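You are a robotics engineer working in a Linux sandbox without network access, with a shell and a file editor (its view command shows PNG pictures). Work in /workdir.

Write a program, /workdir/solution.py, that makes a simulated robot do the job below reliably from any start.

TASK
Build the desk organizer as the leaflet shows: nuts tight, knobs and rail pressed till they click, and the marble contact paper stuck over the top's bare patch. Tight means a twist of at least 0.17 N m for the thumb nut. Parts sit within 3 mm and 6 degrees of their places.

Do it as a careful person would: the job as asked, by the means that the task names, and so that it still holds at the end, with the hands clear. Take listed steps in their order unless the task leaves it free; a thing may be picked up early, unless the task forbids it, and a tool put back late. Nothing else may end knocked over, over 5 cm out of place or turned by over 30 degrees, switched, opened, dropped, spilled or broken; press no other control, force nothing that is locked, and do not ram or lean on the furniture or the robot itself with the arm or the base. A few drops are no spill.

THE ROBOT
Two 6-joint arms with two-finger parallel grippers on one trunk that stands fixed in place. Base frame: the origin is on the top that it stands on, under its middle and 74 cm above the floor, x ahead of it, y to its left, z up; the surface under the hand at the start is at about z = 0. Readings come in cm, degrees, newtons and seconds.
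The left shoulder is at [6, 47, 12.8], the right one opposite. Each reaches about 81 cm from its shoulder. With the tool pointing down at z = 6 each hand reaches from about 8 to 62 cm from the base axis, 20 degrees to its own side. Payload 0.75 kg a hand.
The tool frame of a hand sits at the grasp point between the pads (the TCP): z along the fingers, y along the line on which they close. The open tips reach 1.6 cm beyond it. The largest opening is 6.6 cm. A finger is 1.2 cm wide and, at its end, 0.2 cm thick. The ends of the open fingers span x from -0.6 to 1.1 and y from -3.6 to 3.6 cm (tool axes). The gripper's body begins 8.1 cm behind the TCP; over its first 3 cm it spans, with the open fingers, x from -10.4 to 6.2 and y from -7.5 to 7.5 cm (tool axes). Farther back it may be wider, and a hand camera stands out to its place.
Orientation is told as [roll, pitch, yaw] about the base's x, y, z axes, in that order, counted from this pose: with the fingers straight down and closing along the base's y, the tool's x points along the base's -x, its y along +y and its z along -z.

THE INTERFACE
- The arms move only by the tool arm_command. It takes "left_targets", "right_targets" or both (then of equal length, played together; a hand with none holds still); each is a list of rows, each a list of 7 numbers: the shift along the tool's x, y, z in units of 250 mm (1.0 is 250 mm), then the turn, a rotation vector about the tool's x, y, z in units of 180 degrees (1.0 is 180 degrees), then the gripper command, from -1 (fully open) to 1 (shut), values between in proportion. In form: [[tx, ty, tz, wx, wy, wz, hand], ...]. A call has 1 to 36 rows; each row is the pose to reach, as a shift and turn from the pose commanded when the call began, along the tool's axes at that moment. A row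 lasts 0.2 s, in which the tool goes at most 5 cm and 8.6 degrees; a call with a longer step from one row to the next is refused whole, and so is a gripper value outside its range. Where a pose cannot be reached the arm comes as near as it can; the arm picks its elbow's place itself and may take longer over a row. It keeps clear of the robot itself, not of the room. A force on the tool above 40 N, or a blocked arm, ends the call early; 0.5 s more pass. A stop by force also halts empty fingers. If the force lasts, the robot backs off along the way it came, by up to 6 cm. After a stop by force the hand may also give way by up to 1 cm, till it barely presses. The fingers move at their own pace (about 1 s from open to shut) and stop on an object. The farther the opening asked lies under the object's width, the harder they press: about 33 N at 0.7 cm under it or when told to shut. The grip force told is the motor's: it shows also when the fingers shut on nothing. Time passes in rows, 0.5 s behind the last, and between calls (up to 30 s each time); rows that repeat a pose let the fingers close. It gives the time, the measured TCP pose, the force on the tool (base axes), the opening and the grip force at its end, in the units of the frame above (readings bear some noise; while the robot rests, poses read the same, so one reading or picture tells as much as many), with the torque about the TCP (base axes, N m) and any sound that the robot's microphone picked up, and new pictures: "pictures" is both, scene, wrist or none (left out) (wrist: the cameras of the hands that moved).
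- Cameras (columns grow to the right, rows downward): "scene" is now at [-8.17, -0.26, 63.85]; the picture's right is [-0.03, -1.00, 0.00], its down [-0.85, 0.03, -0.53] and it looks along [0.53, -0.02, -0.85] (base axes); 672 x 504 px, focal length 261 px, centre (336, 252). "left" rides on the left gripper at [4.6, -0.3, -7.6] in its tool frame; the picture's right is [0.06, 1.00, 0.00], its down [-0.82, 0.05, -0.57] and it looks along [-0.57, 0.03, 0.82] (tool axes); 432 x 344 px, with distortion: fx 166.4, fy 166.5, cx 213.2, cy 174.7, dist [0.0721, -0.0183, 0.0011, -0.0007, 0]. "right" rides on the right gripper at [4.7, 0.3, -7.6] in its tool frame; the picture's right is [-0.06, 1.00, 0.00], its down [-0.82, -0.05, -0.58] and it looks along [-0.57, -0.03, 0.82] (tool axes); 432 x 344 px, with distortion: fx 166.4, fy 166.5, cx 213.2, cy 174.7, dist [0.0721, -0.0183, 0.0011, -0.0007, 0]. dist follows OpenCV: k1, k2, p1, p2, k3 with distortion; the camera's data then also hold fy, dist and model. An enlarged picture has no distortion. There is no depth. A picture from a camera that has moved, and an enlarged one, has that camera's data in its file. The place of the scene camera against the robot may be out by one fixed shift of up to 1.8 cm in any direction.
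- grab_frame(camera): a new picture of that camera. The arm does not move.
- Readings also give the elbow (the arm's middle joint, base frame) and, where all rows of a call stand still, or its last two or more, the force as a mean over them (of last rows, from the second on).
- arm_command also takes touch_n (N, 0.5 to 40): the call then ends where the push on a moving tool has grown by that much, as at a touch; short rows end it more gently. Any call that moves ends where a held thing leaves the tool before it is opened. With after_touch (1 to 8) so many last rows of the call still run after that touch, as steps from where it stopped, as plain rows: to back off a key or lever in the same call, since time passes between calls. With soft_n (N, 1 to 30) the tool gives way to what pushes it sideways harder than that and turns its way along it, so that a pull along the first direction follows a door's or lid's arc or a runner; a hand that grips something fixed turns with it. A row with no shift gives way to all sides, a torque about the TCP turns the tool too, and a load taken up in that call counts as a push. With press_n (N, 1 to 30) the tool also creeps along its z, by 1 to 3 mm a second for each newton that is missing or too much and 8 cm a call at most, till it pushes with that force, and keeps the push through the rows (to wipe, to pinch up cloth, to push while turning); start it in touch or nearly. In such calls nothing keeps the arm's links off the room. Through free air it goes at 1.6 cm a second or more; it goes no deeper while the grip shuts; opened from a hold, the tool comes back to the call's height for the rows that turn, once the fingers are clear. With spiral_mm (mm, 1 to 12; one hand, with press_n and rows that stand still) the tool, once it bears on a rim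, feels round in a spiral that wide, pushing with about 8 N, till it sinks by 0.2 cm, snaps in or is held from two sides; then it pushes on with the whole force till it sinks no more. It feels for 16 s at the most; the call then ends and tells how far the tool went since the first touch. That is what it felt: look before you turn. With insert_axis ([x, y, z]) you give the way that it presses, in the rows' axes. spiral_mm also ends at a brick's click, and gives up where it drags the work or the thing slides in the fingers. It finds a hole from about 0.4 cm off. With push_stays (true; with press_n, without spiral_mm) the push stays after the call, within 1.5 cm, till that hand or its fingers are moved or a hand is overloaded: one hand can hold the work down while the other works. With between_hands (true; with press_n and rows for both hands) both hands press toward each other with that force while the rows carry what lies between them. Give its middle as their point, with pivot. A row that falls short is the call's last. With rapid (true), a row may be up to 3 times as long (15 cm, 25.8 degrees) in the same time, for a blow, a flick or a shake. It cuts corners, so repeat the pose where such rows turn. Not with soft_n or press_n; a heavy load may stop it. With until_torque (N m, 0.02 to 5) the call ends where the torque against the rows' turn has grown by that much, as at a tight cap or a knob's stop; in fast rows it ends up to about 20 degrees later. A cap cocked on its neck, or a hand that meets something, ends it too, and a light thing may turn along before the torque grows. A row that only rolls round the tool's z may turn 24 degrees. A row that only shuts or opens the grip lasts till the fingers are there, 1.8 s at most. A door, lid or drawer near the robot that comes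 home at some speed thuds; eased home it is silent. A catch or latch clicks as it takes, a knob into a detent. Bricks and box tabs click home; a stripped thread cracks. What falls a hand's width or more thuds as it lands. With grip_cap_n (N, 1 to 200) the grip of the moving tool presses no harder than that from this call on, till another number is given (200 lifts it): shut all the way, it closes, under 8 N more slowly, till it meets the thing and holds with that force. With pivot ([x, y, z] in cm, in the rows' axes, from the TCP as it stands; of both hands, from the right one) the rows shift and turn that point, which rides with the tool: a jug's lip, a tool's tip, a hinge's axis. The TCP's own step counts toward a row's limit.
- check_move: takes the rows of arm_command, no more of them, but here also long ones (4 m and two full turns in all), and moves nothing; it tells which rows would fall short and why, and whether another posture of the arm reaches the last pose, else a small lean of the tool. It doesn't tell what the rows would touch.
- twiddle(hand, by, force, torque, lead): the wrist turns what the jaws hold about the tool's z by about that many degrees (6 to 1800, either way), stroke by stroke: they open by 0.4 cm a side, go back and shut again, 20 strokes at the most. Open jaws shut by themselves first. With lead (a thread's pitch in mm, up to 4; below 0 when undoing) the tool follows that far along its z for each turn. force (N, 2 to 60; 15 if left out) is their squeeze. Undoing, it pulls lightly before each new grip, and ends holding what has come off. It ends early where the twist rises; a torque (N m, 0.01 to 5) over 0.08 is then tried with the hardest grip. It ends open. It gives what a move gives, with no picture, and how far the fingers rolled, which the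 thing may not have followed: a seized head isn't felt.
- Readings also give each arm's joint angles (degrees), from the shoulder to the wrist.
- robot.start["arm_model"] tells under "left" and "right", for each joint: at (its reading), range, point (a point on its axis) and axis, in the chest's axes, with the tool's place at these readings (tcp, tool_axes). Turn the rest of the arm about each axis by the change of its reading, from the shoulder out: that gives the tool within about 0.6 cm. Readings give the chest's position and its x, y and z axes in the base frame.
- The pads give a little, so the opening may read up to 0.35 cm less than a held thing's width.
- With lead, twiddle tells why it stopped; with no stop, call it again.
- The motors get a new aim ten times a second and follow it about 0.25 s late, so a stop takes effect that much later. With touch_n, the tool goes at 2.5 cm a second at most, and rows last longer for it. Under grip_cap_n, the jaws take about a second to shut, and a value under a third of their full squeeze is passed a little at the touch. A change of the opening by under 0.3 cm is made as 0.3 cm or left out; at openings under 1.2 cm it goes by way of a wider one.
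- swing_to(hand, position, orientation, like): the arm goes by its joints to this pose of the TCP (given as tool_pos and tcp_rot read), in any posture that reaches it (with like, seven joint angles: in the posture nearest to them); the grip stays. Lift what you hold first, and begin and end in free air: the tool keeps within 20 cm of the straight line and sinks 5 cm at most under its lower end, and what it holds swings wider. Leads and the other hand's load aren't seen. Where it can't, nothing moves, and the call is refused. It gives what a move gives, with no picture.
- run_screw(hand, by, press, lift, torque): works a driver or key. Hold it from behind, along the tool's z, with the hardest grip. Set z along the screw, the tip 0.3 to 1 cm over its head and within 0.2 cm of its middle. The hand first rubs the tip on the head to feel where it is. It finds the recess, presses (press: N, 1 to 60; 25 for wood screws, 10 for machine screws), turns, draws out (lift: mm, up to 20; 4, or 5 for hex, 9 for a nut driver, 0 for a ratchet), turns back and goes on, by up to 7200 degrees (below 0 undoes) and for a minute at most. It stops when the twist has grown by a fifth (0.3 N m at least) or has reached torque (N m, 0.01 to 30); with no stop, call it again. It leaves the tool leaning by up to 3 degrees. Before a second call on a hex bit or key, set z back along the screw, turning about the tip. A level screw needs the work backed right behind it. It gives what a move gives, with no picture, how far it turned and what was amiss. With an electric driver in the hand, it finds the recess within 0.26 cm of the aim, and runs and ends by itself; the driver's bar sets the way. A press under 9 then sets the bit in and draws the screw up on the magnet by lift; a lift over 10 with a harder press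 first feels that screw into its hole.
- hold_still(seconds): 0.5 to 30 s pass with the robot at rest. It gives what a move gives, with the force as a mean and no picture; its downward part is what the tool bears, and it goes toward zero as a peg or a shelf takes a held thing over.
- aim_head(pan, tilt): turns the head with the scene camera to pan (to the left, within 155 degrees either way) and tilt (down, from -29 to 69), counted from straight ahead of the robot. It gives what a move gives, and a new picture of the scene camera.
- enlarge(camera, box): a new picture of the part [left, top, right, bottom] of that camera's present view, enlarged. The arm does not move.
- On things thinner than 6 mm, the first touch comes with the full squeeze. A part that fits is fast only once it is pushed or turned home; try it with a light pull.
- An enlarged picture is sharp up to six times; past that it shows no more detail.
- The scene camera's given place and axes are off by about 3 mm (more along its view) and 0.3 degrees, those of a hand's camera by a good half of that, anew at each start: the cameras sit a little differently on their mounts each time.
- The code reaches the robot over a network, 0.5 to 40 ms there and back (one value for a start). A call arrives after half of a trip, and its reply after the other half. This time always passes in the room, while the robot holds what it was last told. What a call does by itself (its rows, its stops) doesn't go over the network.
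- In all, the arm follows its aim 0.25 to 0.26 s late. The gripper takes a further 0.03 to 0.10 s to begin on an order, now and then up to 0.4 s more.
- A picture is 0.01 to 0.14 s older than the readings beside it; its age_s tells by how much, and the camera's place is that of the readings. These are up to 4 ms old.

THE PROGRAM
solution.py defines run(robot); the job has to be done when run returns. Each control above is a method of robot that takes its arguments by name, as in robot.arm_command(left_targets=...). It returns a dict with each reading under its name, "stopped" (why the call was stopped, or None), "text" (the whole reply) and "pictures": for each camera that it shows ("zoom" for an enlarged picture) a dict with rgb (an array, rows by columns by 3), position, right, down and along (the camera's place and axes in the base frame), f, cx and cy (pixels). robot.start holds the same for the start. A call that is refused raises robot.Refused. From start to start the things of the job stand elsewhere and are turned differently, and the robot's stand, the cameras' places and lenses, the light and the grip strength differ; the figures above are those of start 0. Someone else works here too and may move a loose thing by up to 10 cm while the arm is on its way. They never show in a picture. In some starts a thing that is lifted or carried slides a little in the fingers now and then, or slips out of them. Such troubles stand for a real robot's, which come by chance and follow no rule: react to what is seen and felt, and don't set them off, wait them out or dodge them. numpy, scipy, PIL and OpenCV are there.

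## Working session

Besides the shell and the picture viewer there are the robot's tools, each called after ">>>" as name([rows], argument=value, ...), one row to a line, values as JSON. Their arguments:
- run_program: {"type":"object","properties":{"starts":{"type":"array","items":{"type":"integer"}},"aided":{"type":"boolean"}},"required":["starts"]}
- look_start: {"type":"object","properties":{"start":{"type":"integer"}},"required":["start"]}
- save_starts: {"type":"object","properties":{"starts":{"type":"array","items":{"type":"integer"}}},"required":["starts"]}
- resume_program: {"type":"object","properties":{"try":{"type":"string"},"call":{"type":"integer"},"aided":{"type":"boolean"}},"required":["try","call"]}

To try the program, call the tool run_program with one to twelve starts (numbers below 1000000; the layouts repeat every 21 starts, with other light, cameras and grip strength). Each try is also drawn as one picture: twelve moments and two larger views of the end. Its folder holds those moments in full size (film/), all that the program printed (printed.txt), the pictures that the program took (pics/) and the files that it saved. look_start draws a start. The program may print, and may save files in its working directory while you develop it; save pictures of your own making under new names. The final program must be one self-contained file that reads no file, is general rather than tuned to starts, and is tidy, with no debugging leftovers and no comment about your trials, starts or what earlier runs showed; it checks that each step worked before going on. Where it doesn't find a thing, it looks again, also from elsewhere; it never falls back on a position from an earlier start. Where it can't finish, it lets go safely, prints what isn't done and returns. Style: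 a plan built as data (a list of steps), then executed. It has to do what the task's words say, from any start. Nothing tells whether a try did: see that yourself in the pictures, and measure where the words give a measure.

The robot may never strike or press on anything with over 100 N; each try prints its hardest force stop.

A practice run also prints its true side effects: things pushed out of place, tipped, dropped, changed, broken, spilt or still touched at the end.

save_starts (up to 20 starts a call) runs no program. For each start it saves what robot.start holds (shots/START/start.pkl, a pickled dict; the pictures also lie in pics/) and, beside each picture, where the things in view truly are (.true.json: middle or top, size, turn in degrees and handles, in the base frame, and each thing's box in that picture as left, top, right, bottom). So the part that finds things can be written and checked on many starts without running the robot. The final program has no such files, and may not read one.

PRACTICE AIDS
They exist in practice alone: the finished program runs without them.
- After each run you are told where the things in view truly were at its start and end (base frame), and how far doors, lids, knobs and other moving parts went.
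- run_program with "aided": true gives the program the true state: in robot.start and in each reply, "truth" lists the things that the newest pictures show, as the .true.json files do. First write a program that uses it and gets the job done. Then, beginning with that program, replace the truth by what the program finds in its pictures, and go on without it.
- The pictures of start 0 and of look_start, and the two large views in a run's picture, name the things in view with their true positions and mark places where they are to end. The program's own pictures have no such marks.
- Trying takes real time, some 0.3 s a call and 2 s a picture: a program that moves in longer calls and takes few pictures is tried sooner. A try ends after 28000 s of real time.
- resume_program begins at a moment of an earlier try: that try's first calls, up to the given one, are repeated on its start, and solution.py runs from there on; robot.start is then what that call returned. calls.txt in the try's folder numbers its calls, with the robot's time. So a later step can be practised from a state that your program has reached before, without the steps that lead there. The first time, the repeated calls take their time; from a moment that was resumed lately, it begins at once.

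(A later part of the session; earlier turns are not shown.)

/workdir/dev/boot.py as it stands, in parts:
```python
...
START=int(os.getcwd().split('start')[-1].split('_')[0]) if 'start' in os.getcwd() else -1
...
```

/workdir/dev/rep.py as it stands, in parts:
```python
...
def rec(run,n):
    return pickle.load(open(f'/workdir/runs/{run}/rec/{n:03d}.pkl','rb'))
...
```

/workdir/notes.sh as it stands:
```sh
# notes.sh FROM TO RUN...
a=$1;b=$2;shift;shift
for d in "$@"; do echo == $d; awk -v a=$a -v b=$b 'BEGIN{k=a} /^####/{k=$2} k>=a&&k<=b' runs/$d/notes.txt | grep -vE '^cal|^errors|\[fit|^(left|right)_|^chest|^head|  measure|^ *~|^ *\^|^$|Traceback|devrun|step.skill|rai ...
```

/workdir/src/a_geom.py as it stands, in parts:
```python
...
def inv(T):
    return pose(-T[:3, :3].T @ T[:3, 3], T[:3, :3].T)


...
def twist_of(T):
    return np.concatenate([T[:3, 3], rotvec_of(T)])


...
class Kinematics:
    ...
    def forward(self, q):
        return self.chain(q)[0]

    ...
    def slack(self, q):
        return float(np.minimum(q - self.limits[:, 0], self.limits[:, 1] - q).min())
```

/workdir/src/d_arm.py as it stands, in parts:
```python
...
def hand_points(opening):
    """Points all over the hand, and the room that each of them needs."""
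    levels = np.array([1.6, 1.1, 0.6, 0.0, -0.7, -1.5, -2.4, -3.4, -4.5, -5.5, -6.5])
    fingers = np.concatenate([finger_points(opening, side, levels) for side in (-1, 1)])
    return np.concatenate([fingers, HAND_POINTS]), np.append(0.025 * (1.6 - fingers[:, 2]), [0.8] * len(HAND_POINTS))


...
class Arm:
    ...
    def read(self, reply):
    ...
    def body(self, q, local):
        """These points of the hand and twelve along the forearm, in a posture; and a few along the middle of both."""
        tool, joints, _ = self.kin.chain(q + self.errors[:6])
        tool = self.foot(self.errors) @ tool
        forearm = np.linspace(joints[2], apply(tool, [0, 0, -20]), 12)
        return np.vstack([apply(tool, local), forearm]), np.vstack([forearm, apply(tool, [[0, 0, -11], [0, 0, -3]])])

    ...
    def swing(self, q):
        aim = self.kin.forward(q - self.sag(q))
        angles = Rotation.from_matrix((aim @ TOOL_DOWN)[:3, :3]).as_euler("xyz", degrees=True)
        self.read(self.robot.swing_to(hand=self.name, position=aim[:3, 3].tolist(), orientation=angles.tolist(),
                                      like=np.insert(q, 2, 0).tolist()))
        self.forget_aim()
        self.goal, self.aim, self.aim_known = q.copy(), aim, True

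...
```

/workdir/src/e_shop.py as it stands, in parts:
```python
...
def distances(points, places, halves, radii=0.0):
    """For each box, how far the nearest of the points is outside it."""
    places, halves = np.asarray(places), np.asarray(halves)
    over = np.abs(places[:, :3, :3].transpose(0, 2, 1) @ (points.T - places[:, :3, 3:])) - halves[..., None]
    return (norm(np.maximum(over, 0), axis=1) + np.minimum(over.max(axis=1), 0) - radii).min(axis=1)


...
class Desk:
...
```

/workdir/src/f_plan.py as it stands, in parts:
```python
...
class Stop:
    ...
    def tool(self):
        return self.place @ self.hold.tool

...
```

```bash
cd /workdir; cat src/e_survey.py src/c_parts.py
```

```text
from e_shop import *


# ----------------------------------------------------------------------------
# Finding things on the desk.
# ----------------------------------------------------------------------------

# What there is, and how many of it, in the order in which it is looked for.
THINGS = {"leaflet": 1, "rack": 1, "upright": 3, "back": 1, "top": 1, "bag": 1, "block": 1, "drawer": 2,
          "stand": 1, "paper": 1, "short cup": 1, "tall cup": 1, "rail": 1, "nut": 2, "knob": 2}
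FURNITURE = ("rack", "stand", "block", "leaflet", "bag")
HUES = COLOURS | {"base": green, "top": green, "short cup": blue, "rack": lambda log: np.maximum(green(log), brown(log))}


def edge_maps(view):
    """For each of eight directions, how surely an edge runs that way at each pixel."""
    grey = view.log.mean(axis=2, keepdims=True)
    picture = cv2.GaussianBlur(0.58 * grey + 1.73 * (view.log - grey), (0, 0), 0.8)
    du, dv = (cv2.Sobel(picture, -1, *order, scale=1 / 8) for order in ((1, 0), (0, 1)))
    uu, uv, vv = (du * du).sum(2), (du * dv).sum(2), (dv * dv).sum(2)
    strength, twice = 255 * ramp(np.sqrt(uu + vv), 0.012, 0.05), np.arctan2(-2 * uv, vv - uu)
    return [np.uint8(strength * ramp(np.cos(twice - np.float32(k * np.pi / 4)), 0.6, 0.9)) for k in range(8)]


def unexplained(desk, view):
    """The pixels that lie neither on an arm nor on an edge of something known."""
    known = view.masked.copy()
    for part in desk.parts:
        sighting = Sighting(view, part.shape, lambda x: part.pose, blocks=desk.blocks(part))
        sighting.search(None, 0.0)
        for pixel in sighting.origins.round().astype(int).tolist():
            cv2.circle(known, pixel, 3, 1, -1)
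    return known == 0


def guesses(desk, view, maps, kind, stance):
    """Where the outline of a thing in this stance runs along edges: a score, the spot in the line of sight, and the thing."""
    shape, eye = SHAPES[kind], view.pose[:3, 3]
    step, middle = 2 * shape.spacing, apply(stance, shape.boxes[0][0][:3, 3])
    spots = np.array(np.meshgrid(np.arange(-3, 72, step), np.arange(-64, 72, step), middle[2])).reshape(3, -1).T
    spots = spots[view.holds(view.project(spots))]
    reach = int(0.5 * step * view.f / np.median(apply(inv(view.pose), spots)[:, 2]) + 0.5)
    colour = HUES.get(kind, plain)
    spots = spots[cv2.dilate(colour(view.log), np.ones((25, 25)))[tuple(view.project(spots).astype(int).T[::-1])] > 0.8]
    hue = cv2.dilate(shows(colour, view.log), np.ones((5, 5))) * unexplained(desk, view)
    disc = cv2.getStructuringElement(cv2.MORPH_ELLIPSE, (2 * reach + 1,) * 2)
    maps = np.array([cv2.blur(cv2.dilate(np.uint8(edges * hue), disc), disc.shape) for edges in maps])
    maps -= np.minimum(maps, np.roll(maps, 4, axis=0) // 2)
    maps[:, [0, -1]] = maps[:, :, [0, -1]] = 100
    spots = spots[~behind_boxes(spots, eye, desk.blocks(margin=0.4) + desk.fixtures)]
    radius = norm((apply(stance, BULK[kind]) - middle)[:, :2], axis=1).max()
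    turns = spins(1 if looks_round(kind, stance) else 2 * int(np.pi * radius / step))
    cells, found = (spots / (12 if turns[1:] else 3)).round() @ [1000, 1, 0], []
    for cell, spin in itertools.product(np.unique(cells), turns):
        near = spots[cells == cell]
        centre = near.mean(axis=0)
        T = pose(centre) @ spin @ pose(-middle) @ stance
        points, tangents, _ = shape.outline(apply(inv(T), eye))
        if len(points) and (kind != "leaflet" or T[0, 1] > 0.8):
            some = np.linspace(0, len(points) - 1, 60).astype(int)
            points, ahead = apply(T, points[some]), apply(T, (points + 0.01 * tangents)[some])
            ways = np.round(np.arctan2(*(view.project(ahead) - view.project(points)).T[::-1]) * 8 / np.pi).astype(int) % 8
            u, v = np.clip(view.project(points + (near - centre)[:, None]) + 0.5, 0, view.size - 1).astype(int).transpose(2, 0, 1)
            scores = maps[ways, v, u].mean(axis=1) / 255
            part = Part(kind, pose(near[scores.argmax()] - centre) @ T)
            found.append((scores.max(), view.on_level(view.project(part.bulk(part.pose).mean(axis=0)), 2), part))
    return sorted(found, key=lambda option: -option[0])


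def missing(desk, kind):
    return THINGS[kind] - len(desk.of_kind(kind))


def likeliest(desk, rivals, eyes, doubt):
    """Takes a closer look at a spot. Of the things that may be there, gives the one that is seen best, or none."""
    views = [desk.look(rivals[0].corners(), eye, 2.5) for eye in eyes]
    rivals = [part for part in rivals if desk.measure(views, {part: doubt}, 0.5 if part.kind in FURNITURE else FOUND)
              and part.count > len(part.shape.rows) / 8
              and all(gap(part.pose, other.pose)[0] > 1.5 for other in desk.loose(*SMALL, *PANELS))]
    return sorted(rivals, key=lambda part: part.count * part.shape.spacing * (part.support - 0.6))[-1:]


def search(desk, view, maps, eyes, kind):
    """The things of a kind that a view shows and that are not known yet, the surest first."""
    alike = ("nut", "knob") if kind in ("nut", "knob") else [kind]
    options = sorted((option for other in alike for stance in LIES.get(other, spins(1))
                      for option in guesses(desk, view, maps, other, stance)), key=lambda option: -option[0])
    found = []
    for _ in range(6):
        if not options or options[0][0] < 0.25 or sum(part.support > 0.85 for part in found) >= missing(desk, kind):
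            break
        rivals, (best, spot, _) = [], options[0]
        for score, middle, part in options:
            if score > 0.7 * best and norm(middle - spot) < 2.2 and all(
                    other.kind != part.kind or gap(other.pose, part.pose)[1] > 25 for other in rivals):
                rivals.append(part)
        found += [part for part in likeliest(desk, rivals[:6], eyes, 2.5 * SHAPES[kind].spacing + 0.2)
                  if part.kind == kind and all(gap(part.pose, other.pose)[0] > 2 for other in found)]
        note('  tried', kind, float(best), spot, [(p.kind, round(p.support, 2)) for p in rivals[:6]])
        options = [option for option in options if norm(option[1] - spot) >= 2.2]
    return sorted(found, key=lambda part: -part.support)


def hunt(desk, view, eyes, kinds):
    """Looks for what is missing of these kinds: where it is kept, then all over a view."""
    maps = edge_maps(view)
    for kind in kinds:
        for place in [holder.pose @ home for keeper, kept, home in HOMES if kept == kind for holder in desk.of_kind(keeper)]:
            if missing(desk, kind):
                desk.parts += likeliest(desk, [Part(kind, place)], eyes, 0.3 if kind in SMALL else 0.8)
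        if missing(desk, kind):
            desk.parts += search(desk, view, maps, eyes, kind)[:missing(desk, kind)]


def find_base(desk, view):
    """Finds the base anew, with all that is on it."""
    rest, before = copy.copy(desk), desk.base.pose
    rest.parts = desk.loose(*THINGS)
    for _, _, guess in guesses(rest, view, edge_maps(view), "base", np.eye(4))[:5]:
        desk.set_base(guess.pose)
        if desk.measure([desk.look(desk.base.corners(), border=2.5)], {desk.base: 1.5}):
            return
    desk.set_base(before)
    raise Trouble("the base is not in sight")


def find(desk, kind):
    """Looks for missing parts of a kind with the scene camera, and then with the hands behind what is in its way."""
    desk.clear_view()
    hunt(desk, desk.overview(), [None], [kind])
    spots = np.array(list(itertools.product(range(-2, 67, 2), range(-60, 50, 2), [1.0])))
    screens = [desk.blocks(*desk.loose(*THINGS), margin=1)]
    screens += [part.shape.blocks(part.pose, 1) for part in desk.loose("stand", "drawer", "tall cup", "top", "rack", "block")]
    for screen in screens:
        hidden = spots[behind_boxes(spots, desk.scene_pose()[:3, 3], screen)]
        for arm in desk.nearest_arms(hidden) if len(hidden) else ():
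            if missing(desk, kind) and not arm.held and desk.watch(arm, hidden, EZ, (50, 65, 85)):
                hunt(desk, desk.look(hidden, arm, 3), [arm], [kind])
                desk.retire(arm)
                break


def check_base(desk):
    if not desk.measure([desk.look(desk.base.corners(), border=2.5)], {desk.base: 1.0}, 0.72) and not desk.holder(desk.base):
        find_base(desk, desk.overview())


def check_desk(desk):
    """Makes sure that the base and the loose parts are where they were, and looks for those that are not."""
    check_base(desk)
    quarters, gone = {}, set()
    for part in desk.loose(*SMALL):
        if not desk.holder(part):
            quarters.setdefault((part.pose[0, 3] > 32, part.pose[1, 3] > -12), []).append(part)
    for parts in quarters.values():
        view = desk.look(np.concatenate([part.corners() for part in parts]), border=2.5)
        for part in parts:
            seen = copy.copy(part)
            desk.parts.remove(part)
            if desk.measure([view], {seen: 0.8}, 0.5) or seen.count < 40:
                desk.parts.append(part)
            else:
                gone.add(part.kind)
    if gone:
        note('gone', gone)
        hunt(desk, desk.overview(), [None], [kind for kind in THINGS if kind in gone])
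from b_vision import *


# ----------------------------------------------------------------------------
# The kit: colours, shapes, and where the leaflet puts each part.
# The base's x runs towards the cups, its y towards the back.
# ----------------------------------------------------------------------------

def green(log):
    return ramp(log[..., 1] - log[..., 0], 0.05, 0.13) * ramp(log[..., 1] - log[..., 2], -0.07, 0.0)


def pink(log):
    return ramp(log[..., 0] - 2 * log[..., 1] + log[..., 2], 0.08, 0.16) * ramp(log[..., 0] - log[..., 1], 0.08, 0.16)


def yellow(log):
    return ramp(2 * log[..., 1] - log[..., 0] - log[..., 2], 0.1, 0.25) * ramp(log[..., 0] - log[..., 1], -0.04, 0.06)


def brown(log):
    return ramp(log[..., 0] - log[..., 2], 0.15, 0.25) * ramp(log[..., 1] - log[..., 2], 0.04, 0.1)


def blue(log):
    return ramp(log[..., 2] - log[..., 1], 0.12, 0.22)


def plain(log):
    return ramp(np.ptp(log, axis=-1), 0.4, 0.25)


COLOURS = {"upright": green, "drawer": pink, "nut": yellow, "knob": yellow, "rail": yellow, "block": brown, "bag": brown,
           "stand": plain}

ROUND = ("nut", "knob", "tall cup", "short cup")
SMALL = (*ROUND, "rail", "drawer")
PANELS = ("upright", "back", "top")
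DECK = 1.6
SLOT_DEPTH = 0.6
MIDDLE = -3.4
STUD_X = 10.2
STUD_TOP = 8.4
ROOF = DECK - SLOT_DEPTH + 5.6 + 0.8
RAIL_Y = 4.6
PATCH_Y = -1.0
PEG = 0.7
TOP_SEAT = shift(MIDDLE, 0, ROOF - 0.4)
PAPER_EDGE = np.array([0, 3.7, 0])


def make_base():
    shape = Shape(0.5).box(np.array([0, 0, DECK - 0.6]), [31, 12, 1.2])
    for k in (-1, 0, 1):
        shape.rectangle(shift(MIDDLE + 8 * k, -0.4, DECK), 0.88, 9.48)
    shape.rectangle(shift(MIDDLE, 4.9, DECK), 16.88, 0.47)
    for k in (-1, 1):
        shape.circle(shift(12.5, 2.9 * k, DECK), 2.25)
        x = MIDDLE + STUD_X * k
        for low, high in itertools.pairwise([DECK + 0.3, *np.linspace(ROOF, STUD_TOP - 0.2, 5)]):
            shape.rod([x, 0, low], [x, 0, high], 0.26)
        shape.solid([x, 0, STUD_TOP / 2], [0.35, 0.35, STUD_TOP])
    return shape


def make_top():
    shape = Shape(0.5).box(np.zeros(3), [22.8, 11.6, 0.8]).rectangle(shift(0, PATCH_Y, 0.4), 15.0, 6.8)
    for k in (-1, 1):
        shape.circle(shift(STUD_X * k, 0, 0.4), 0.38).circle(shift(7 * k, RAIL_Y, 0.4), 0.34)
    return shape


def make_paper():
    """The outline leaves out the end that is bent up in the fingers."""
    shape = Shape(0.3).rectangle(np.eye(4), 15.6, 7.4).solid([0, 0, 0], [15.6, 7.4, 0.03])
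    shape.rows = shape.rows[shape.rows[:, 0, 0] < 3]
    return shape


def make_drawer():
    """x across, y towards the open side, z out of the front."""
    shape = Shape(0.35).box(np.array([0, 0, 4.4]), [7, 4.7, 0.9]).box(np.array([0, -0.2, -0.45]), [7, 4.3, 8.8])
    return shape.circle(shift(z=4.85), 0.34).rectangle(frame([0, 1.95, -0.25], EY, EZ), 6.2, 8.4)


def lathe(shape, profile, x=0.0):
    """Adds round pieces (bottom, top, radius) on an upright axis."""
    for low, high, radius in profile:
        shape.rod([x, 0, low], [x, 0, high], radius)
        shape.circle(shift(x, 0, high), radius, rim=True).circle(shift(x, 0, low) @ TOOL_DOWN, radius, rim=True)
        for yaw in (0, 45, 90, 135):
            shape.boxes.append((flat_pose(x, 0, yaw, (low + high) / 2),
                                np.array([0.92 * radius, 0.38 * radius, (high - low) / 2])))
    return shape


def make_cup(height):
    return lathe(Shape(0.3), [(0, height, 2.2)]).circle(shift(z=height), 1.9)


def make_rail():
    shape = Shape(0.2).rod([-6.2, 0, 3.8], [6.2, 0, 3.8], 0.3).solid([0, 0, 3.8], [14, 0.42, 0.42])
    for x in (-7, 7):
        shape.rod([x, 0, 0.9], [x, 0, 3.1], 0.3).solid([x, 0, 2.3], [0.42, 0.42, 3])
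        lathe(shape, [(0.05, PEG, 0.29), (PEG, 0.9, 0.55)], x)
    return shape


def make_block():
    shape = Shape(0.4).box(np.array([0, 0, 0.9]), [18.0, 7.0, 1.8])
    for k in (-1, 1):
        shape.circle(shift(7 * k, 1.8, 1.8), 0.34).circle(shift(3.5 * k, -2.2, 1.8), 0.34)
    return shape


def make_leaflet():
    face = turn(EX, 64) @ shift(y=15.15)
    shape = Shape(0.7).rectangle(face, 42.5, 30.3)
    shape.boxes.append((face @ shift(z=-3), np.array([21.25, 15.15, 3])))
    return shape.rectangle(face @ shift(y=-1.15), 20.4, 26.4).rectangle(face @ shift(y=-1.15), 40.8, 8.8)


def make_fingers():
    shape = Shape(0.12)
    for s in (-1, 1):
        low, high = (-0.1, 3.307 * s, 1.6), (0.815, 3.307 * s, 1.6)
        shape.line(low, high, -s * EY, EZ).line(low, (-1.3, 3.63 * s, -1.5), -s * EY, np.array([-0.9, 0, 0.4]))
        shape.line((0.815, 3.507 * s, 1.6), (1.206, 4.6 * s, -0.5), EX, np.array([0, 0.8 * s, 0.6]))
    return shape


SHAPES = {
    "base": make_base(),
    "upright": Shape(0.3).box(np.zeros(3), [9.4, 0.8, 5.6]),
    "back": Shape(0.3).box(np.zeros(3), [16.8, 0.4, 5.6]),
    "top": make_top(),
    "nut": lathe(Shape(0.15), [(0, 1.1, 0.79), (1.12, 2.06, 1.23)]),
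    "paper": make_paper(),
    "rail": make_rail(),
    "drawer": make_drawer(),
    "knob": lathe(Shape(0.12), [(0.05, PEG, 0.29), (PEG, 0.9, 0.65), (1.72, 2.54, 0.88)]).rod([0, 0, 1.1], [0, 0, 1.7], 0.4),
    "tall cup": make_cup(9.0),
    "short cup": make_cup(4.5),
    "rack": Shape(0.6).box(np.array([0, -6.8, 1.15]), [22.8, 17.2, 2.3]),
    "stand": Shape(0.5).box(np.array([0, 0, 3.0]), [16.6, 5.6, 6.0]),
    "block": make_block(),
    "leaflet": make_leaflet(),
    "bag": Shape(0.8).box(np.array([0, 0, 8.0]), [28.0, 15.0, 16.0]),
}
# Where parts are kept: in the rack, on the peeling stand and in the block.
HOMES = [("rack", "top", shift(z=6.6) @ turn(EX, 90)), ("rack", "back", shift(0, -4.6, 3.6)),
         *(("rack", "upright", shift(x, y, 3.6)) for x, y in ((-6.3, -13.8), (6.3, -13.8), (0, -9.2))),
         ("stand", "paper", shift(0, -1.75, 6.0)), ("block", "rail", shift(0, 1.8, 1.8 - PEG)),
         *(("block", "knob", shift(x, -2.2, 1.8 - PEG)) for x in (-3.5, 3.5))]
for keeper, kept, home in HOMES[:6]:
    SHAPES[keeper].join(SHAPES[kept], home)
FINGERS = make_fingers()
BULK = {kind: np.concatenate([apply(box, grid_points(-half, half, 2.0)) for box, half in shape.boxes[::2 if kind in ROUND else 1]])
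        for kind, shape in SHAPES.items()}
# The paper hangs from its end while it is carried.
BULK["paper"] = grid_points([2, -3.7, -14], [7.8, 3.7, 0], 2.0)
# How a part may be put down on the desk, and how it may be found there.
STANCES = {"drawer": [shift(z=4.85), shift(z=2.35) @ turn(EX, 90)], "rail": [shift(0, 2, 0.62) @ turn(EX, 95), np.eye(4)],
           "upright": [shift(z=2.8)], "back": [shift(z=2.8)], "top": [shift(z=5.8) @ turn(EX, 90)], "paper": [shift(z=3)]}
LIES = STANCES | dict.fromkeys((*PANELS, "paper"), []) | {"knob": [np.eye(4), shift(0, 1.5, 0.44) @ turn(EX, 76)]}


def looks_round(kind, place):
    return kind in ROUND and abs(place[2, 2]) > 0.95


@dataclass(eq=False)
class Part:
    """A thing on the desk. It lies at pose, or sits at seat on the base, or is held at grasp in a hand."""
    kind: str
    pose: np.ndarray
    seat: np.ndarray = None
    grasp: np.ndarray = None
    fast: bool = False
    # Of the last look: how many points of its outline were in sight, and the share of them that lay on edges.
    count: int = 0
    support: float = 0.0

    @property
    def shape(self):
        return SHAPES[self.kind]

    def bulk(self, place):
        """Points all over the part."""
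        return apply(place, BULK[self.kind])

    def corners(self, place=None):
        return apply(self.pose if place is None else place, self.shape.rows[::3, 0])
```

```bash
cd /workdir; cat dev/devrun.py; cat dev/boot.py | head -90; ls runs/049_start7 | head -40 | tr '\n' ' '; grep -n -i "would meet" runs/049_start{7,6,13,14,4}/log.txt | cut -c1-420 | head -8
```

```text
from boot import *
import h_steps,g_skills,io,contextlib
def failed(desk,step,e):
    print(step.name,'FAILED',str(e)[:110],'call',desk.robot.n);e_shop.note('FAILED '+traceback.format_exc(limit=-3))
    snap(desk,desk.base.corners(),[None],'fail',8)
    show_truth(desk,step.kind)
h_steps.SNAP=snap;h_steps.TRUTH=show_truth;h_steps.FAILED=failed
def dev_run(robot,resume=None,first=0,last=99,skip=(),fix=None):
    desk=load(robot,resume) if resume else Desk(Proxy(robot))
    if fix: fix(desk)
    t0=time.time()
    for k,step in enumerate(h_steps.PLAN):
        if k<first or k>last or k in skip: continue
        with contextlib.redirect_stdout(io.StringIO()): save(desk,f's{k}')
        e_shop.note(f'#### {k} {step.name} call {desk.robot.n} t {desk.robot.t} real {time.time()-t0:.0f} cpu {time.process_time():.0f}')
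        flaw=h_steps.attempt(desk,step)
        show_truth(desk,step.kind,rel=step.kind!='base')
        if flaw: print('NOT DONE',k,step.name)
        if flaw and not (step.bring and desk.seated(step.kind,step.seat)) or os.path.exists('/workdir/STOP'):
            h_steps.empty_hands(desk);break
    save(desk,'end');print('real',round(time.time()-t0),'cpu',round(time.process_time()))
import sys,pickle,os,time,traceback
sys.path.insert(0,'/workdir/dev')
from util import *
import e_shop
START=int(os.getcwd().split('start')[-1].split('_')[0]) if 'start' in os.getcwd() else -1
KIND={'organizer base':'base','short upright':'upright','back panel':'back','top panel':'top','little drawer':'drawer','tall cup':'tall cup','short cup':'short cup','marble contact paper':'paper','thumb nut':'nut','drawer knob':'knob','brass rail':'rail'}
class Proxy:
    def __init__(s,robot,n=0):
        s.r=robot;s.start=robot.start;s.Refused=robot.Refused;s.n=n;s.truth='truth' in robot.start;s.f=open('log.txt','a');s.t=0
    def __getattr__(s,name):
        def call(**k):
            brief={a:(len(b) if 'targets' in a else np.round(b,1).tolist() if isinstance(b,list) else b) for a,b in k.items()}
            try: r=getattr(s.r,name)(**k)
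            except s.Refused as e:
                s.f.write(f'   REFUSED {name} {brief} {e}\n');s.f.flush();raise
            s.n+=1;s.last=r;s.t=r.get('time_s',s.t)
            if r.get('truth'): s.truth=r['truth']
            extra=[l for l in r['text'].splitlines() if not l.startswith(('left_','right_','chest','head pan','time_s')) and 'pics/' not in l] if name!='enlarge' else ''
            s.f.write(f"{s.n} t{s.t} {name} {brief} {r['stopped'] or ''} {' | '.join(extra)[:400]}\n");s.f.flush()
            return r
        return call
def from_truth(desk,truth):
    for t in truth:
        k=KIND.get(t['name'])
        if not k: continue
        x,y,z=t['centre'];yaw=t['yaw'];foot=t['foot_top_z'][0]
        P=flat_pose(x,y,yaw,z if k in('upright','back','top','paper') else 4.85 if k=='drawer' else foot)
        if k=='rail' and t['tilt']>45: P=flat_pose(x,y,yaw)@STANCES['rail'][0]
        if k=='top': desk.parts.append(Part('rack',flat_pose(x,y,yaw)));P=P@turn(EX,90)
        if k=='paper': desk.parts.append(Part('stand',P@shift(0,1.75,-6)))
        desk.parts.append(Part(k,P))
        if k=='base': desk.base=desk.parts[-1]
def save(desk,name):
    r=desk.robot
    for o in (desk,*desk.arms): o.robot=None
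    pickle.dump((r.n,desk),open(name+'.pkl','wb'))
    for o in (desk,*desk.arms): o.robot=r
    print('saved',name,'call',r.n,'t',r.t)
def load(robot,fn):
    n,desk=pickle.load(open(fn,'rb'));r=Proxy(robot,n)
    desk.left.partner,desk.right.partner=desk.right,desk.left
    if not hasattr(desk,'greys'): desk.greys={'scene':[],'left':[],'right':[]}
    for a in desk.arms:
        if a.hold is not None:
            for hs in HOLDS.values():
                for h in hs:
                    if np.allclose(h.tool,a.hold.tool) and h.width==a.hold.width: a.hold=h
    for o in (desk,*desk.arms): o.robot=r
    return desk
def boot(robot,cached=True):
    robot=Proxy(robot);desk=Desk(robot)
    for a in desk.arms: a.swing(Arm.REST)
    desk.scene=robot.aim_head(pan=0,tilt=55)['pictures']['scene']
    from_truth(desk,robot.truth)
    fn=f'/workdir/cache/cal{START}.pkl'
    if cached and os.path.exists(fn):
        desk.left.errors,desk.right.errors,desk.scene_errors=pickle.load(open(fn,'rb'))
        for a in desk.arms: a.tool=a.tool_at(a.q)
    else:
        keep=[p.pose.copy() for p in desk.parts]
        desk.calibrate()
        print('base',desk.base.pose[:2,3],yaw_of(desk.base.pose),'true',keep[0][:2,3],yaw_of(keep[0]))
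        for p,k in zip(desk.parts[1:],keep[1:]): p.pose=k
        pickle.dump((desk.left.errors,desk.right.errors,desk.scene_errors),open(fn,'wb'))
    return desk
def truth(desk,*kinds,rel=True):
    tr=desk.robot.grab_frame(camera='scene')['truth']
    B=[t for t in tr if t['name']=='organizer base'];B=flat_pose(*B[0]['centre'][:2],B[0]['yaw']) if B and rel else np.eye(4)
    for t in tr:
        if KIND.get(t['name'],'-') in kinds: print('  TRUE',KIND[t['name']],np.round(apply(inv(B),t['centre']),2),'yaw',round(wrap(t['yaw']-yaw_of(B))),'tilt',t['tilt'],t['foot_top_z'])
COUNT=[0]
def show(ss,x):
    os.makedirs('fits',exist_ok=True)
    vs=[]
    for s in ss:
        if not any(s.view is v for v in vs): vs.append(s.view)
    for v in vs:
        COUNT[0]+=1;cv2.imwrite(f'fits/{COUNT[0]:03d}.jpg',label(draw([s for s in ss if s.view is v],x,1.5 if v.size[0]<500 else 1),str(COUNT[0])))
e_shop.SHOW=show
def record(desk,views,doubts):
    os.makedirs('rec',exist_ok=True);r=desk.robot
    for o in (desk,*desk.arms): o.robot=None
    keep=desk.scene,desk.lenses;desk.scene=desk.lenses=None
    for v in views: v._log=None
    pickle.dump((desk,views,doubts),open(f'rec/{COUNT[0]+1:03d}.pkl','wb'))
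    desk.scene,desk.lenses=keep
    for o in (desk,*desk.arms): o.robot=r
    note('  [fit %d call %d]'%(COUNT[0]+1,r.n))
e_shop.RECORD=record
import builtins
calls.txt end.pkl film film.png fits log.txt notes.txt pics printed.txt rec s0.pkl s1.pkl s10.pkl s11.pkl s12.pkl s13.pkl s14.pkl s15.pkl s16.pkl s17.pkl s2.pkl s3.pkl s4.pkl s5.pkl s6.pkl s7.pkl s8.pkl s9.pkl snap solution.py runs/049_start7/log.txt:720:720 t884.5 arm_command {'right_targets': 11}  right hand out of reach, approached as far as the arm can: row 10 (row 10: the arm would meet the robot's body; short by 0.8 cm and 2.0 degrees) | right joints allow a turn about the tool's z of: [50.0, -120.0]
runs/049_start7/log.txt:729:729 t891.3 arm_command {'right_targets': 11}  right hand out of reach, approached as far as the arm can: row 10 (row 10: the arm would meet the robot's body; short by 1.1 cm and 3.0 degrees) | right joints allow a turn about the tool's z of: [0.0, -110.0]
runs/049_start7/log.txt:738:738 t897.8 arm_command {'right_targets': 11}  right hand out of reach, approached as far as the arm can: row 10 (row 10: the arm would meet the robot's body; short by 1.0 cm and 2.0 degrees) | right joints allow a turn about the tool's z of: [50.0, -120.0]
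runs/049_start7/log.txt:747:747 t904.3 arm_command {'right_targets': 11}  right hand out of reach, approached as far as the arm can: row 10 (row 10: the arm would meet the robot's body; short by 1.2 cm and 3.0 degrees) | right joints allow a turn about the tool's z of: [50.0, -110.0]
runs/049_start7/log.txt:756:756 t911.1 arm_command {'right_targets': 11}  right hand out of reach, approached as far as the arm can: row 10 (row 10: the arm would meet the robot's body; short by 0.9 cm and 2.0 degrees) | right joints allow a turn about the tool's z of: [110.0, -120.0]
runs/049_start6/log.txt:1084:1084 t1441.3 arm_command {'right_targets': 10}  right hand out of reach, approached as far as the arm can: row 3 (row 3: the arm would meet the robot's body; short by 0.3 cm and 1.0 degrees) | right joints allow a turn about the tool's z of: [0.0, -30.0]
runs/049_start6/log.txt:1127:1127 t1498.3 arm_command {'right_targets': 4}  right hand out of reach, approached as far as the arm can: row 3 (row 3: the arm would meet the robot's body; short by 0.4 cm and 1.0 degrees) | right joints allow a turn about the tool's z of: [0.0, -30.0]
runs/049_start6/log.txt:1128:1128 t1499.1 arm_command {'right_targets': 4}  right hand out of reach, approached as far as the arm can: row 1 (row 1: the arm would meet the robot's body; short by 0.5 cm and 1.0 degrees) | right joints allow a turn about the tool's z of: [0.0, -30.0]
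```

```bash
cd /workdir; sed -n '719,721p' runs/049_start7/calls.txt | cut -c1-600; for r in 7 6 13 14 4; do echo $r $(grep  "hand out of reach" runs/049_start$r/log.txt | cut -d' ' -f1 | tr '\n' ' '); done; cat dev/rep.py | head -30; sed -n 90,130p dev/boot.py; sh notes.sh 14 15 049_start6 | head -70
```

```text
719 881.8 s enlarge
720 884.5 s arm_command
721 884.5 s enlarge
7 720 729 738 747 756
6 1084 1127 1128 1129 1130 1131 1176 1217
13 969 982
14 1287
4 1035 1131
import sys;sys.path.insert(0,'/workdir/dev')
from util import *
import e_shop
IMS=[]
def show(ss,x):
    vs=[]
    for s in ss:
        if not any(s.view is v for v in vs): vs.append(s.view)
    for v in vs: IMS.append(draw([s for s in ss if s.view is v],x,1.5 if v.size[0]<500 else 1))
e_shop.SHOW=show
def rec(run,n):
    return pickle.load(open(f'/workdir/runs/{run}/rec/{n:03d}.pkl','rb'))
def rect(v,T,xr,yr,s=150,step=.2):
    xs=np.arange(xr[0],xr[1],1/s);ys=np.arange(yr[1],yr[0],-1/s)
    P=np.stack([*np.meshgrid(xs,ys),np.zeros((len(ys),len(xs)))],-1)
    im=cv2.remap(v.rgb[...,::-1].copy(),v.project(apply(T,P)).astype(np.float32),None,cv2.INTER_CUBIC);o=im.copy()
    for k in range(-100,100):
        c=(255,255,0) if k%5 else (0,0,255)
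        cv2.line(o,(int((k*step-xr[0])*s),0),(int((k*step-xr[0])*s),9999),c);cv2.line(o,(0,int((yr[1]-k*step)*s)),(9999,int((yr[1]-k*step)*s)),c)
    return cv2.addWeighted(im,.7,o,.3,0)
if __name__=='__main__':
    for n in sys.argv[2:]:
        desk,views,doubts=rec(sys.argv[1],int(n));desk.measure(views,doubts)
    mont(IMS,3)
import builtins
def quiet(*words):
    with open('notes.txt','a') as f: print(*(np.round(w,2) if isinstance(w,(np.ndarray,float)) else w for w in words),file=f)
if START>=0:
    for m in list(sys.modules.values()):
        if getattr(m,'note',None) is e_shop.note and m is not e_shop: m.note=quiet
    e_shop.note=note=quiet
def snap(desk,pts,eyes,name,border=2):
    os.makedirs('snap',exist_ok=True)
    for e in eyes:
        v=desk.look(pts,e,border);COUNT[0]+=1
        cv2.imwrite(f'snap/{COUNT[0]:03d}_{name}.png',v.rgb[...,::-1]);pickle.dump(v,open(f'snap/{COUNT[0]:03d}_{name}.pkl','wb'))
def show_truth(desk,*kinds,rel=True):
    import io,contextlib
    b=io.StringIO()
    if not desk.robot.truth: return
    with contextlib.redirect_stdout(b): truth(desk,*kinds,rel=rel)
    note(b.getvalue().rstrip())
== 049_start6
#### 14 press the left knob in call 898 t 1212.2 real 1894 cpu 142
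leg knob True right 3.08 1.0 [50. 41.9 76.28 -49.21 31.89 69.4] [80.17 19.05 127.48 .03 -26.81 -126.33] []
 gripped knob 1.63 [-.16 .03 .04 .28 -.14 .55]
 seen [-.08 -.11 2. .27 1.36 .23]
 lined [-.03 .14 -.13 .25 -.14 .13]
 seen [-.13 .16 .83 .49 2.02 .14]
 lined [-.01 -.12 -.25 -.75 1.57 -.29]
reach top left .0 [70.29 16.7 94.59 -.33 69.89 -1.37] []
 seen [.11 -.11 .71 -.87 .29 -.31]
 lined [.01 -.08 -.14 -.32 .64 .33]
 feel [-.25 -.28 .71]
 feel [.08 .14 .33]
 felt [.08 .14 .33]
 press 6 [14.59 1.54 4.36] [-1.5, 1.3, -4.3] 
 press 10 [14.61 1.55 4.43] [-2.2, -.6, -6.8] 
 press 14 [14.62 1.55 4.44] [-3.4, -2.0, -7.5] 
 press 17 [14.65 1.56 4.46] [-5.7, -1.1, -7.4] 
 press 20 [14.72 1.58 4.5] [-7.0, -2.8, -10.0] 
 press 23 [14.74 1.59 4.51] [-6.8, -3.7, -9.4] 
 seen [-.02 .11 .19 -.36 3.9 -.16]
 File "/workdir/src/h_steps.py", line 460, in attempt
 return perform(desk, step)
 File "/workdir/src/h_steps.py", line 428, in perform
 step.bring(desk, step.kind, step.seat)
 File "/workdir/src/h_steps.py", line 335, in fit_knob
d_arm.Trouble: the knob did not click
 TRUE knob [4.74 22.84 1.3] yaw -39 tilt 0 [.0, 2.6]
 TRUE knob [-7.5 -5.8 4.2] yaw -8 tilt 88 [3.1, 5.4]
 seen [.09 -.14 .99 -1.55 -1.32 .04]
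 lined [.06 -.13 -.04 -.93 -1.66 .63]
 seen [.04 -.13 .88 -.77 -1.36 .51]
 lined [-.1 -.14 -. -.73 -1.02 .76]
reach top left .05 [69.82 16.2 95.28 -.14 69.53 58.14] []
 seen [-.05 -.1 .95 -.9 -2.06 1.21]
 lined [-.03 .03 .01 -.95 -2.25 .64]
 feel [-.13 -.11 .49]
 felt [-.13 -.11 .49]
 press 6 [13.79 .76 4.] [-2.2, -.3, -7.4] 
 press 10 [14.62 .78 4.34] [-1.1, -1.9, -5.0] 
 press 14 [14.67 .82 4.49] [-4.3, -1.5, -6.6] 
 press 17 [14.71 .82 4.6] [-5.7, -3.7, -8.2] 
 press 20 [14.73 .85 4.65] [-8.2, -4.2, -8.2] 
 press 23 [14.77 .88 4.66] [-8.2, -6.2, -5.1] 
 seen [.24 -.07 .47 -2.52 .9 -1.29]
 File "/workdir/src/h_steps.py", line 460, in attempt
 return perform(desk, step)
 File "/workdir/src/h_steps.py", line 428, in perform
 step.bring(desk, step.kind, step.seat)
 File "/workdir/src/h_steps.py", line 335, in fit_knob
d_arm.Trouble: the knob did not click
 TRUE knob [4.34 22.92 1.3] yaw -38 tilt 0 [.0, 2.6]
 TRUE knob [-6.54 -6.34 4.5] yaw 0 tilt 91 [3.4, 5.6]
 seen [.67 -.43 2.1 .83 -1.45 .71]
 lined [.02 .03 -.06 -.08 -.41 -.02]
 seen [-.08 .05 .87 .08 .29 -.1]
 lined [-.07 .08 -.11 .27 .38 -.04]
reach top left .06 [70.76 16.1 95.37 -.43 69.51 -61.02] []
 seen [.09 .13 .78 .37 -.78 .12]
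 lined [.03 . -.11 -.42 -.59 -.3]
 feel [-.27 -.06 .65]
 feel [.06 .17 .34]
 felt [.06 .17 .34]
 press 6 [14.42 1.66 4.29] [-2.4, .8, -5.5] 
 press 10 [14.44 1.69 4.33] [-3.8, .3, -7.8] 
 press 14 [14.46 1.7 4.36] [-4.5, .0, -8.0] 
 press 17 [14.7 1.72 4.45] [-5.6, -1.1, -8.2] 
 press 20 [14.73 1.72 4.48] [-4.9, -1.1, -6.1] 
 press 23 [14.75 1.73 4.49] [-6.6, -5.9, -9.5] 
 seen [-.03 .04 .15 -2.84 4.53 -3.14]
```

```bash
cd /workdir; cat > /tmp/a.py <<'E'
import sys,re;sys.path.insert(0,'/workdir/dev')
from rep import *
np.set_printoptions(precision=1,suppress=True,linewidth=200)
out=[]
for run,calls in (('7',(720,729,756)),('6',(1084,1127,1131,1176,1217)),('13',(969,982)),('14',(1287,)),('4',(1035,1131))):
    run='049_start'+run
    fits=[(int(a),int(b)) for a,b in re.findall(r'\[fit (\d+) call (\d+)\]',open(f'/workdir/runs/{run}/notes.txt').read())]
    for c in calls:
        f=min(fits,key=lambda f:abs(f[1]-c))
        d,_,_=rec(run,f[0])
        print(run,c,'rec call',f[1],'L',d.left.q,d.left.tool[:3,3],'R',d.right.q,d.right.tool[:3,3], 'held',[a.held and a.held.kind for a in d.arms])
E
python3 /tmp/a.py; sed -n '712,730p' runs/049_start7/log.txt | cut -c1-150;  sh notes.sh 10 10 049_start7 | head -30
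```

```text
049_start7 720 rec call 719 L [-19.7 -25.1  91.8  -0.1 110.1   0.1] [26.  54.3 34.3] R [-19.4 -25.3  92.2  -0.2 109.6   0.7] [ 25.8 -54.   34.3] held [None, None]
049_start7 729 rec call 728 L [-19.8 -25.1  91.9  -0.1 110.1   0.1] [26.  54.4 34.3] R [-19.8 -25.6  92.7   0.3 109.9   0.4] [ 25.5 -53.9  34.1] held [None, None]
049_start7 756 rec call 755 L [-19.8 -25.2  91.9  -0.2 110.2   0. ] [25.9 54.4 34.3] R [-20.6 -25.1  91.8   0.3 110.3  -0.3] [ 25.6 -54.2  34.4] held [None, None]
049_start6 1084 rec call 1078 L [ 70.1  15.2  96.8  -0.7  68.8 118.2] [20.2  8.   9. ] R [  89.5   22.2  131.3   28.   -44.3 -144.4] [13.3  0.5  4.1] held [None, 'knob']
049_start6 1127 rec call 1119 L [  70.9   15.2   96.9   -0.4   68.6 -121.3] [19.5  7.7  9. ] R [  88.6   22.4  130.6   26.3  -43.  -144. ] [13.5  0.8  4. ] held [None, 'knob']
049_start6 1131 rec call 1135 L [  70.9   15.2   96.9   -0.4   68.6 -121.3] [19.5  7.7  9. ] R [  88.    22.5  129.8   27.   -42.5 -144.3] [14.1  1.1  4.2] held [None, 'knob']
049_start6 1176 rec call 1170 L [70.7 26.  81.4 -1.8 88.5 89.3] [20.2  7.4  9. ] R [  89.6   22.1  131.    29.1  -43.9 -145.7] [13.4  0.5  4.2] held [None, 'knob']
049_start6 1217 rec call 1211 L [ 71.7  25.9  81.5  -1.6  88.3 -89.7] [19.5  7.2  9. ] R [  89.    22.3  130.8   27.7  -43.3 -144.7] [13.6  0.7  4. ] held [None, 'knob']
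049_start13 969 rec call 968 L [59.5 22.4 85.6 -0.7 70.6 -4.4] [29.2  7.8  9.1] R [ 92.1  56.1  53.2 -56.8  85.2 112.4] [20.2  8.6  4.7] held [None, 'knob']
049_start13 982 rec call 980 L [-19.6 -24.7  92.1  -0.1 110.    0.1] [25.7 53.8 34.1] R [-20.1 -25.1  92.2  -0.1 110.   -0.1] [ 25.5 -54.8  34.2] held [None, 'knob']
049_start14 1287 rec call 1285 L [-19.4 -25.3  92.5  -0.  110.3   0.5] [25.5 54.4 34. ] R [-20.2 -25.5  92.4   0.1 109.7  -0.2] [ 26.3 -53.5  34.4] held ['knob', None]
049_start4 1035 rec call 1034 L [-20.7 -25.1  92.3   0.  110.1  -0.7] [26.1 54.  34.4] R [-19.6 -25.   92.3  -0.  110.    0.1] [ 25.9 -54.7  34.2] held [None, 'drawer']
049_start4 1131 rec call 1128 L [-20.  -25.5  93.2  -0.3 109.5  -0. ] [26.1 53.8 34.1] R [  74.5   12.5  145.1  -48.8  104.4 -110.5] [ 23.3 -40.4  13.1] held [None, 'drawer']
712 t873.6 arm_command {'right_targets': 3}  right joints allow a turn about the tool's z of: [20.0, -330.0]
713 t877.2 arm_command {'left_targets': 15}  left joints allow a turn about the tool's z of: [170.0, -170.0]
714 t881.1 arm_command {'right_targets': 17}  right joints allow a turn about the tool's z of: [170.0, -170.0]
715 t881.1 grab_frame {'camera': 'scene'}  taken
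716 t881.1 enlarge {'camera': 'scene', 'box': [274, 228, 412, 331]}  
717 t881.1 enlarge {'camera': 'scene', 'box': [397, 189, 496, 264]}  
718 t881.1 enlarge {'camera': 'scene', 'box': [349, 228, 591, 410]}  
719 t881.1 enlarge {'camera': 'scene', 'box': [181, 194, 277, 266]}  
720 t884.5 arm_command {'right_targets': 11}  right hand out of reach, approached as far as the arm can: row 10 (row 10: the arm would meet the robot'
721 t884.5 enlarge {'camera': 'scene', 'box': [253, 213, 432, 347]}  
722 t884.5 grab_frame {'camera': 'scene'}  taken
723 t885.3 swing_to {'hand': 'right', 'position': [20.9, -44.9, 9.7], 'orientation': [53.0, 2.1, -12.8], 'like': [-48.9, -16.3, 0.0, 152.9, 39.2, 84.5
724 t887.8 arm_command {'right_targets': 10}  right joints allow a turn about the tool's z of: [170.0, -170.0]
725 t887.8 enlarge {'camera': 'scene', 'box': [274, 228, 411, 331]}  
726 t887.8 enlarge {'camera': 'scene', 'box': [397, 189, 496, 264]}  
727 t887.8 enlarge {'camera': 'scene', 'box': [349, 228, 591, 410]}  
728 t887.8 enlarge {'camera': 'scene', 'box': [181, 194, 277, 266]}  
729 t891.3 arm_command {'right_targets': 11}  right hand out of reach, approached as far as the arm can: row 10 (row 10: the arm would meet the robot'
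730 t891.3 enlarge {'camera': 'scene', 'box': [253, 213, 432, 347]}  
== 049_start7
#### 10 stick the paper over the patch call 715 t 881.1 real 1510 cpu 108
leg paper True right 3.11 .2 [-41.78 -14.28 159.77 47.46 75.12 -56.65] [56.07 4.43 120.16 52.32 25.76 20.37] []
 File "/workdir/src/g_skills.py", line 13, in approach
 desk.travel(stop.arm, path[-1], opening, rest=1)
 File "/workdir/src/e_shop.py", line 359, in travel
 arm.play(path, np.interp(rooms, [1.5, 4.5], [8, 24]), rest)
 File "/workdir/src/d_arm.py", line 194, in play
d_arm.Trouble: the right arm was stopped: it fell short
 TRUE paper [31.94 -1.83 6.] yaw -9 tilt 0 [6.0, 6.1]
leg paper True right 6.12 .2 [-41.78 -14.28 159.77 47.46 75.12 -56.65] [56.08 4.44 120.19 52.37 25.73 20.32] []
 File "/workdir/src/g_skills.py", line 13, in approach
 desk.travel(stop.arm, path[-1], opening, rest=1)
 File "/workdir/src/e_shop.py", line 359, in travel
 arm.play(path, np.interp(rooms, [1.5, 4.5], [8, 24]), rest)
 File "/workdir/src/d_arm.py", line 194, in play
d_arm.Trouble: the right arm was stopped: it fell short
 TRUE paper [31.94 -1.83 6.] yaw -9 tilt 0 [6.0, 6.1]
leg paper True right 9.14 .2 [-41.78 -14.28 159.77 47.46 75.12 -56.65] [56.07 4.45 120.19 52.42 25.72 20.25] []
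 File "/workdir/src/g_skills.py", line 13, in approach
 desk.travel(stop.arm, path[-1], opening, rest=1)
 File "/workdir/src/e_shop.py", line 359, in travel
 arm.play(path, np.interp(rooms, [1.5, 4.5], [8, 24]), rest)
 File "/workdir/src/d_arm.py", line 194, in play
d_arm.Trouble: the right arm was stopped: it fell short
 TRUE paper [31.94 -1.83 6.] yaw -9 tilt 0 [6.0, 6.1]
leg paper True right 12.16 .2 [-41.78 -14.28 159.77 47.46 75.12 -56.65] [56.08 4.45 120.19 52.38 25.71 20.29] []
 File "/workdir/src/g_skills.py", line 13, in approach
 desk.travel(stop.arm, path[-1], opening, rest=1)
 File "/workdir/src/e_shop.py", line 359, in travel
```

```bash
cd /workdir; cp solution.py stub.py; cat > solution.py <<'E'
import sys;sys.path.insert(0,'/workdir/dev')
from devrun import *
def run(robot):
    desk=Desk(robot);rng=np.random.default_rng(START);out=[]
    for a in desk.arms: a.swing(Arm.REST)
    while len(out)<900:
        a=desk.arms[len(out)%2]
        near=len(out)%4<2
        q=rng.uniform([-60,-30,125,-90,-60,-170],[110,30,166,90,115,170]) if near else rng.uniform([70,-10,60,-90,-60,-170],[120,60,150,90,115,170])
        if a.kin.slack(q)<3: continue
        pts=a.body(q,hand_points(OPEN)[0])[0]
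        if pts[:,2].min()<0.5 or a.kin.forward(q)[2,3]>25: continue
        r=distances(pts,*zip(*desk.fixtures)).min()
        if not -1<r<7: continue
        mid=q.copy();mid[1]-=10;mid[2]-=25;mid[0]=min(mid[0],60)
        path=np.vstack([np.linspace(Arm.REST,mid,13)[1:],np.linspace(mid,q,25)[1:]])
        rows=[(twist_of(inv(a.aim)@a.kin.forward(p))/[25,25,25,180,180,180]).tolist()+[-1] for p in path]
        try: t=robot.check_move(**{a.name+'_targets':rows})['text']
        except robot.Refused as e: t='REFUSED '+str(e)
        out.append((a.name,path,t))
    pickle.dump(out,open('probe.pkl','wb'))
    for o in out[:4]: print(o[2][:300])
E
grep -n "class Kinematics" -A45 src/a_geom.py | head -80
```

```text
133:class Kinematics:
134-    """Forward and inverse kinematics of one arm, sized from the robot's own arm model."""
135-
136-    JOINTS = [0, 1, 3, 4, 5, 6]
137-
138-    def __init__(self, model, chest):
139-        points = np.array(model["point"], float)[self.JOINTS] + chest
140-        at = np.array(model["at"], float)[self.JOINTS]
141-        upper = points[2] - points[1]
142-        self.limits = np.array(model["range"], float)[self.JOINTS]
143-        self.sense = float(np.sign(model["axis"][0][2]))
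144-        self.shoulder = points[1]
145-        self.upper = norm(upper)
146-        self.crank = np.degrees(np.arctan2(upper @ turn(EZ, self.sense * at[0])[:3, 0], upper[2])) - at[1]
147-        self.fore = norm(points[4] - points[2])
148-        self.hand = norm(np.array(model["tcp"]) + chest - points[4])
149-
150-    def chain(self, q):
151-        """The tool's pose, and a point on each joint's axis and its direction."""
152-        waist = rotation(EZ * self.sense * q[0])
153-        fore = waist @ rotation(EY * (q[1] + q[2]))
154-        wrist = fore @ rotation(EZ * self.sense * q[3]) @ rotation(EY * q[4])
155-        elbow = self.shoulder + self.upper * (waist @ rotation(EY * (q[1] + self.crank)))[:, 2]
156-        centre = elbow + self.fore * fore[:, 2]
157-        tool = pose(centre + self.hand * wrist[:, 2], wrist @ rotation(EZ * self.sense * q[5]))
158-        points = [self.shoulder, self.shoulder, elbow, centre, centre, centre]
159-        axes = [self.sense * EZ, waist[:, 1], waist[:, 1],
160-                self.sense * fore[:, 2], wrist[:, 1], self.sense * wrist[:, 2]]
161-        return tool, np.array(points), np.array(axes)
162-
163-    def forward(self, q):
164-        return self.chain(q)[0]
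165-
166-    def jacobian(self, q):
167-        """Shift and turn of the tool, in base axes, for a degree at each joint."""
168-        tool, points, axes = self.chain(q)
169-        return np.vstack([np.radians(np.cross(axes, tool[:3, 3] - points)).T, axes.T])
170-
171-    def postures(self, T, margin=0.0):
172-        """All sets of joint angles that reach a pose, at least margin inside their ranges."""
173-        reach = T[:3, 3] - self.hand * T[:3, 2] - self.shoulder
174-        bend = (reach @ reach - self.upper ** 2 - self.fore ** 2) / (2 * self.upper * self.fore)
175-        if abs(bend) >= 1:
176-            return []
177-        bend = np.arccos(bend)
178-        heading = np.degrees(np.arctan2(reach[1], reach[0]))
```

>>> run_program(starts=[0], aided=true)

```text
start 0: the program ran to its end; ended at 35 s after 902 calls; force stops 0; side effects: none; picture: runs/050_start0/film.png
truly, at the start (base frame, cm): organizer base middle [32.0, 0.7, 4.2], turned -87.0 degrees; short upright middle [27.4, 40.1, 3.6], turned -81.0 degrees; short upright middle [29.4, 27.7, 3.6], turned -81.0 degrees; short upright middle [32.9, 34.6, 3.6], turned -81.0 degrees; back panel middle [37.5, 35.4, 3.6], turned -81.0 degrees; top panel middle [42.0, 36.1, 6.6], turned -81.0 degrees; little drawer middle [48.3, -28.7, 4.9], turned 103.0 degrees; little drawer middle [32.0, -45.2, 4.9], turned -179.0 degrees; tall cup middle [16.0, -27.1, 4.5], turned -104.0 degrees; short cup middle [8.9, -7.8, 2.3], turned -84.0 degrees; marble contact paper middle [35.8, -26.8, 6.0], turned -98.0 degrees; thumb nut middle [22.2, -8.1, 1.1], turned 173.0 degrees; thumb nut middle [63.0, -26.9, 1.1], turned 103.0 degrees; drawer knob middle [53.0, 30.0, 1.3], turned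 25.0 degrees; drawer knob middle [19.3, 10.4, 1.3], turned 72.0 degrees; brass rail middle [49.3, -5.3, 2.1], turned 46.0 degrees
truly, at the end (base frame, cm): organizer base middle [32.0, 0.7, 4.2], turned -87.0 degrees; short upright middle [27.4, 40.1, 3.6], turned -81.0 degrees; short upright middle [29.4, 27.7, 3.6], turned -81.0 degrees; short upright middle [32.9, 34.6, 3.6], turned -81.0 degrees; back panel middle [37.5, 35.4, 3.6], turned -81.0 degrees; top panel middle [42.0, 36.1, 6.6], turned -81.0 degrees; little drawer middle [48.3, -28.7, 4.9], turned 103.0 degrees; little drawer middle [32.0, -45.2, 4.9], turned -179.0 degrees; tall cup middle [16.0, -27.1, 4.5], turned -104.0 degrees; short cup middle [8.9, -7.8, 2.3], turned -84.0 degrees; marble contact paper middle [35.8, -26.8, 6.0], turned -98.0 degrees; thumb nut middle [22.2, -8.1, 1.1], turned 173.0 degrees; thumb nut middle [63.0, -26.9, 1.1], turned 103.0 degrees; drawer knob middle [53.0, 30.0, 1.3], turned 25.0 degrees; drawer knob middle [19.3, 10.4, 1.3], turned 72.0 degrees; brass rail middle [49.3, -5.3, 2.1], turned 46.0 degrees
every row is in reach
every row is in reach
left hand would fall short: row 11, 12, 13, 14, 15, 16, 17, 18, 19, 20, 21, 22, 23, 24, 25, 26, 27, 28, 29, 30, 31, 32, 33, 34, 35, 36 (row 11: joint 6 at its end (1 is at the shoulder); short by 1.2 cm and 77.0 degrees; another posture of the arm reaches the last pose)
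right hand would fall short: row 14, 29, 30, 31, 32, 33, 34, 35, 36 (row 14: joint 5 at its end (1 is at the shoulder); short by 1.4 cm and 211.0 degrees; another posture of the arm reaches the last pose)
```

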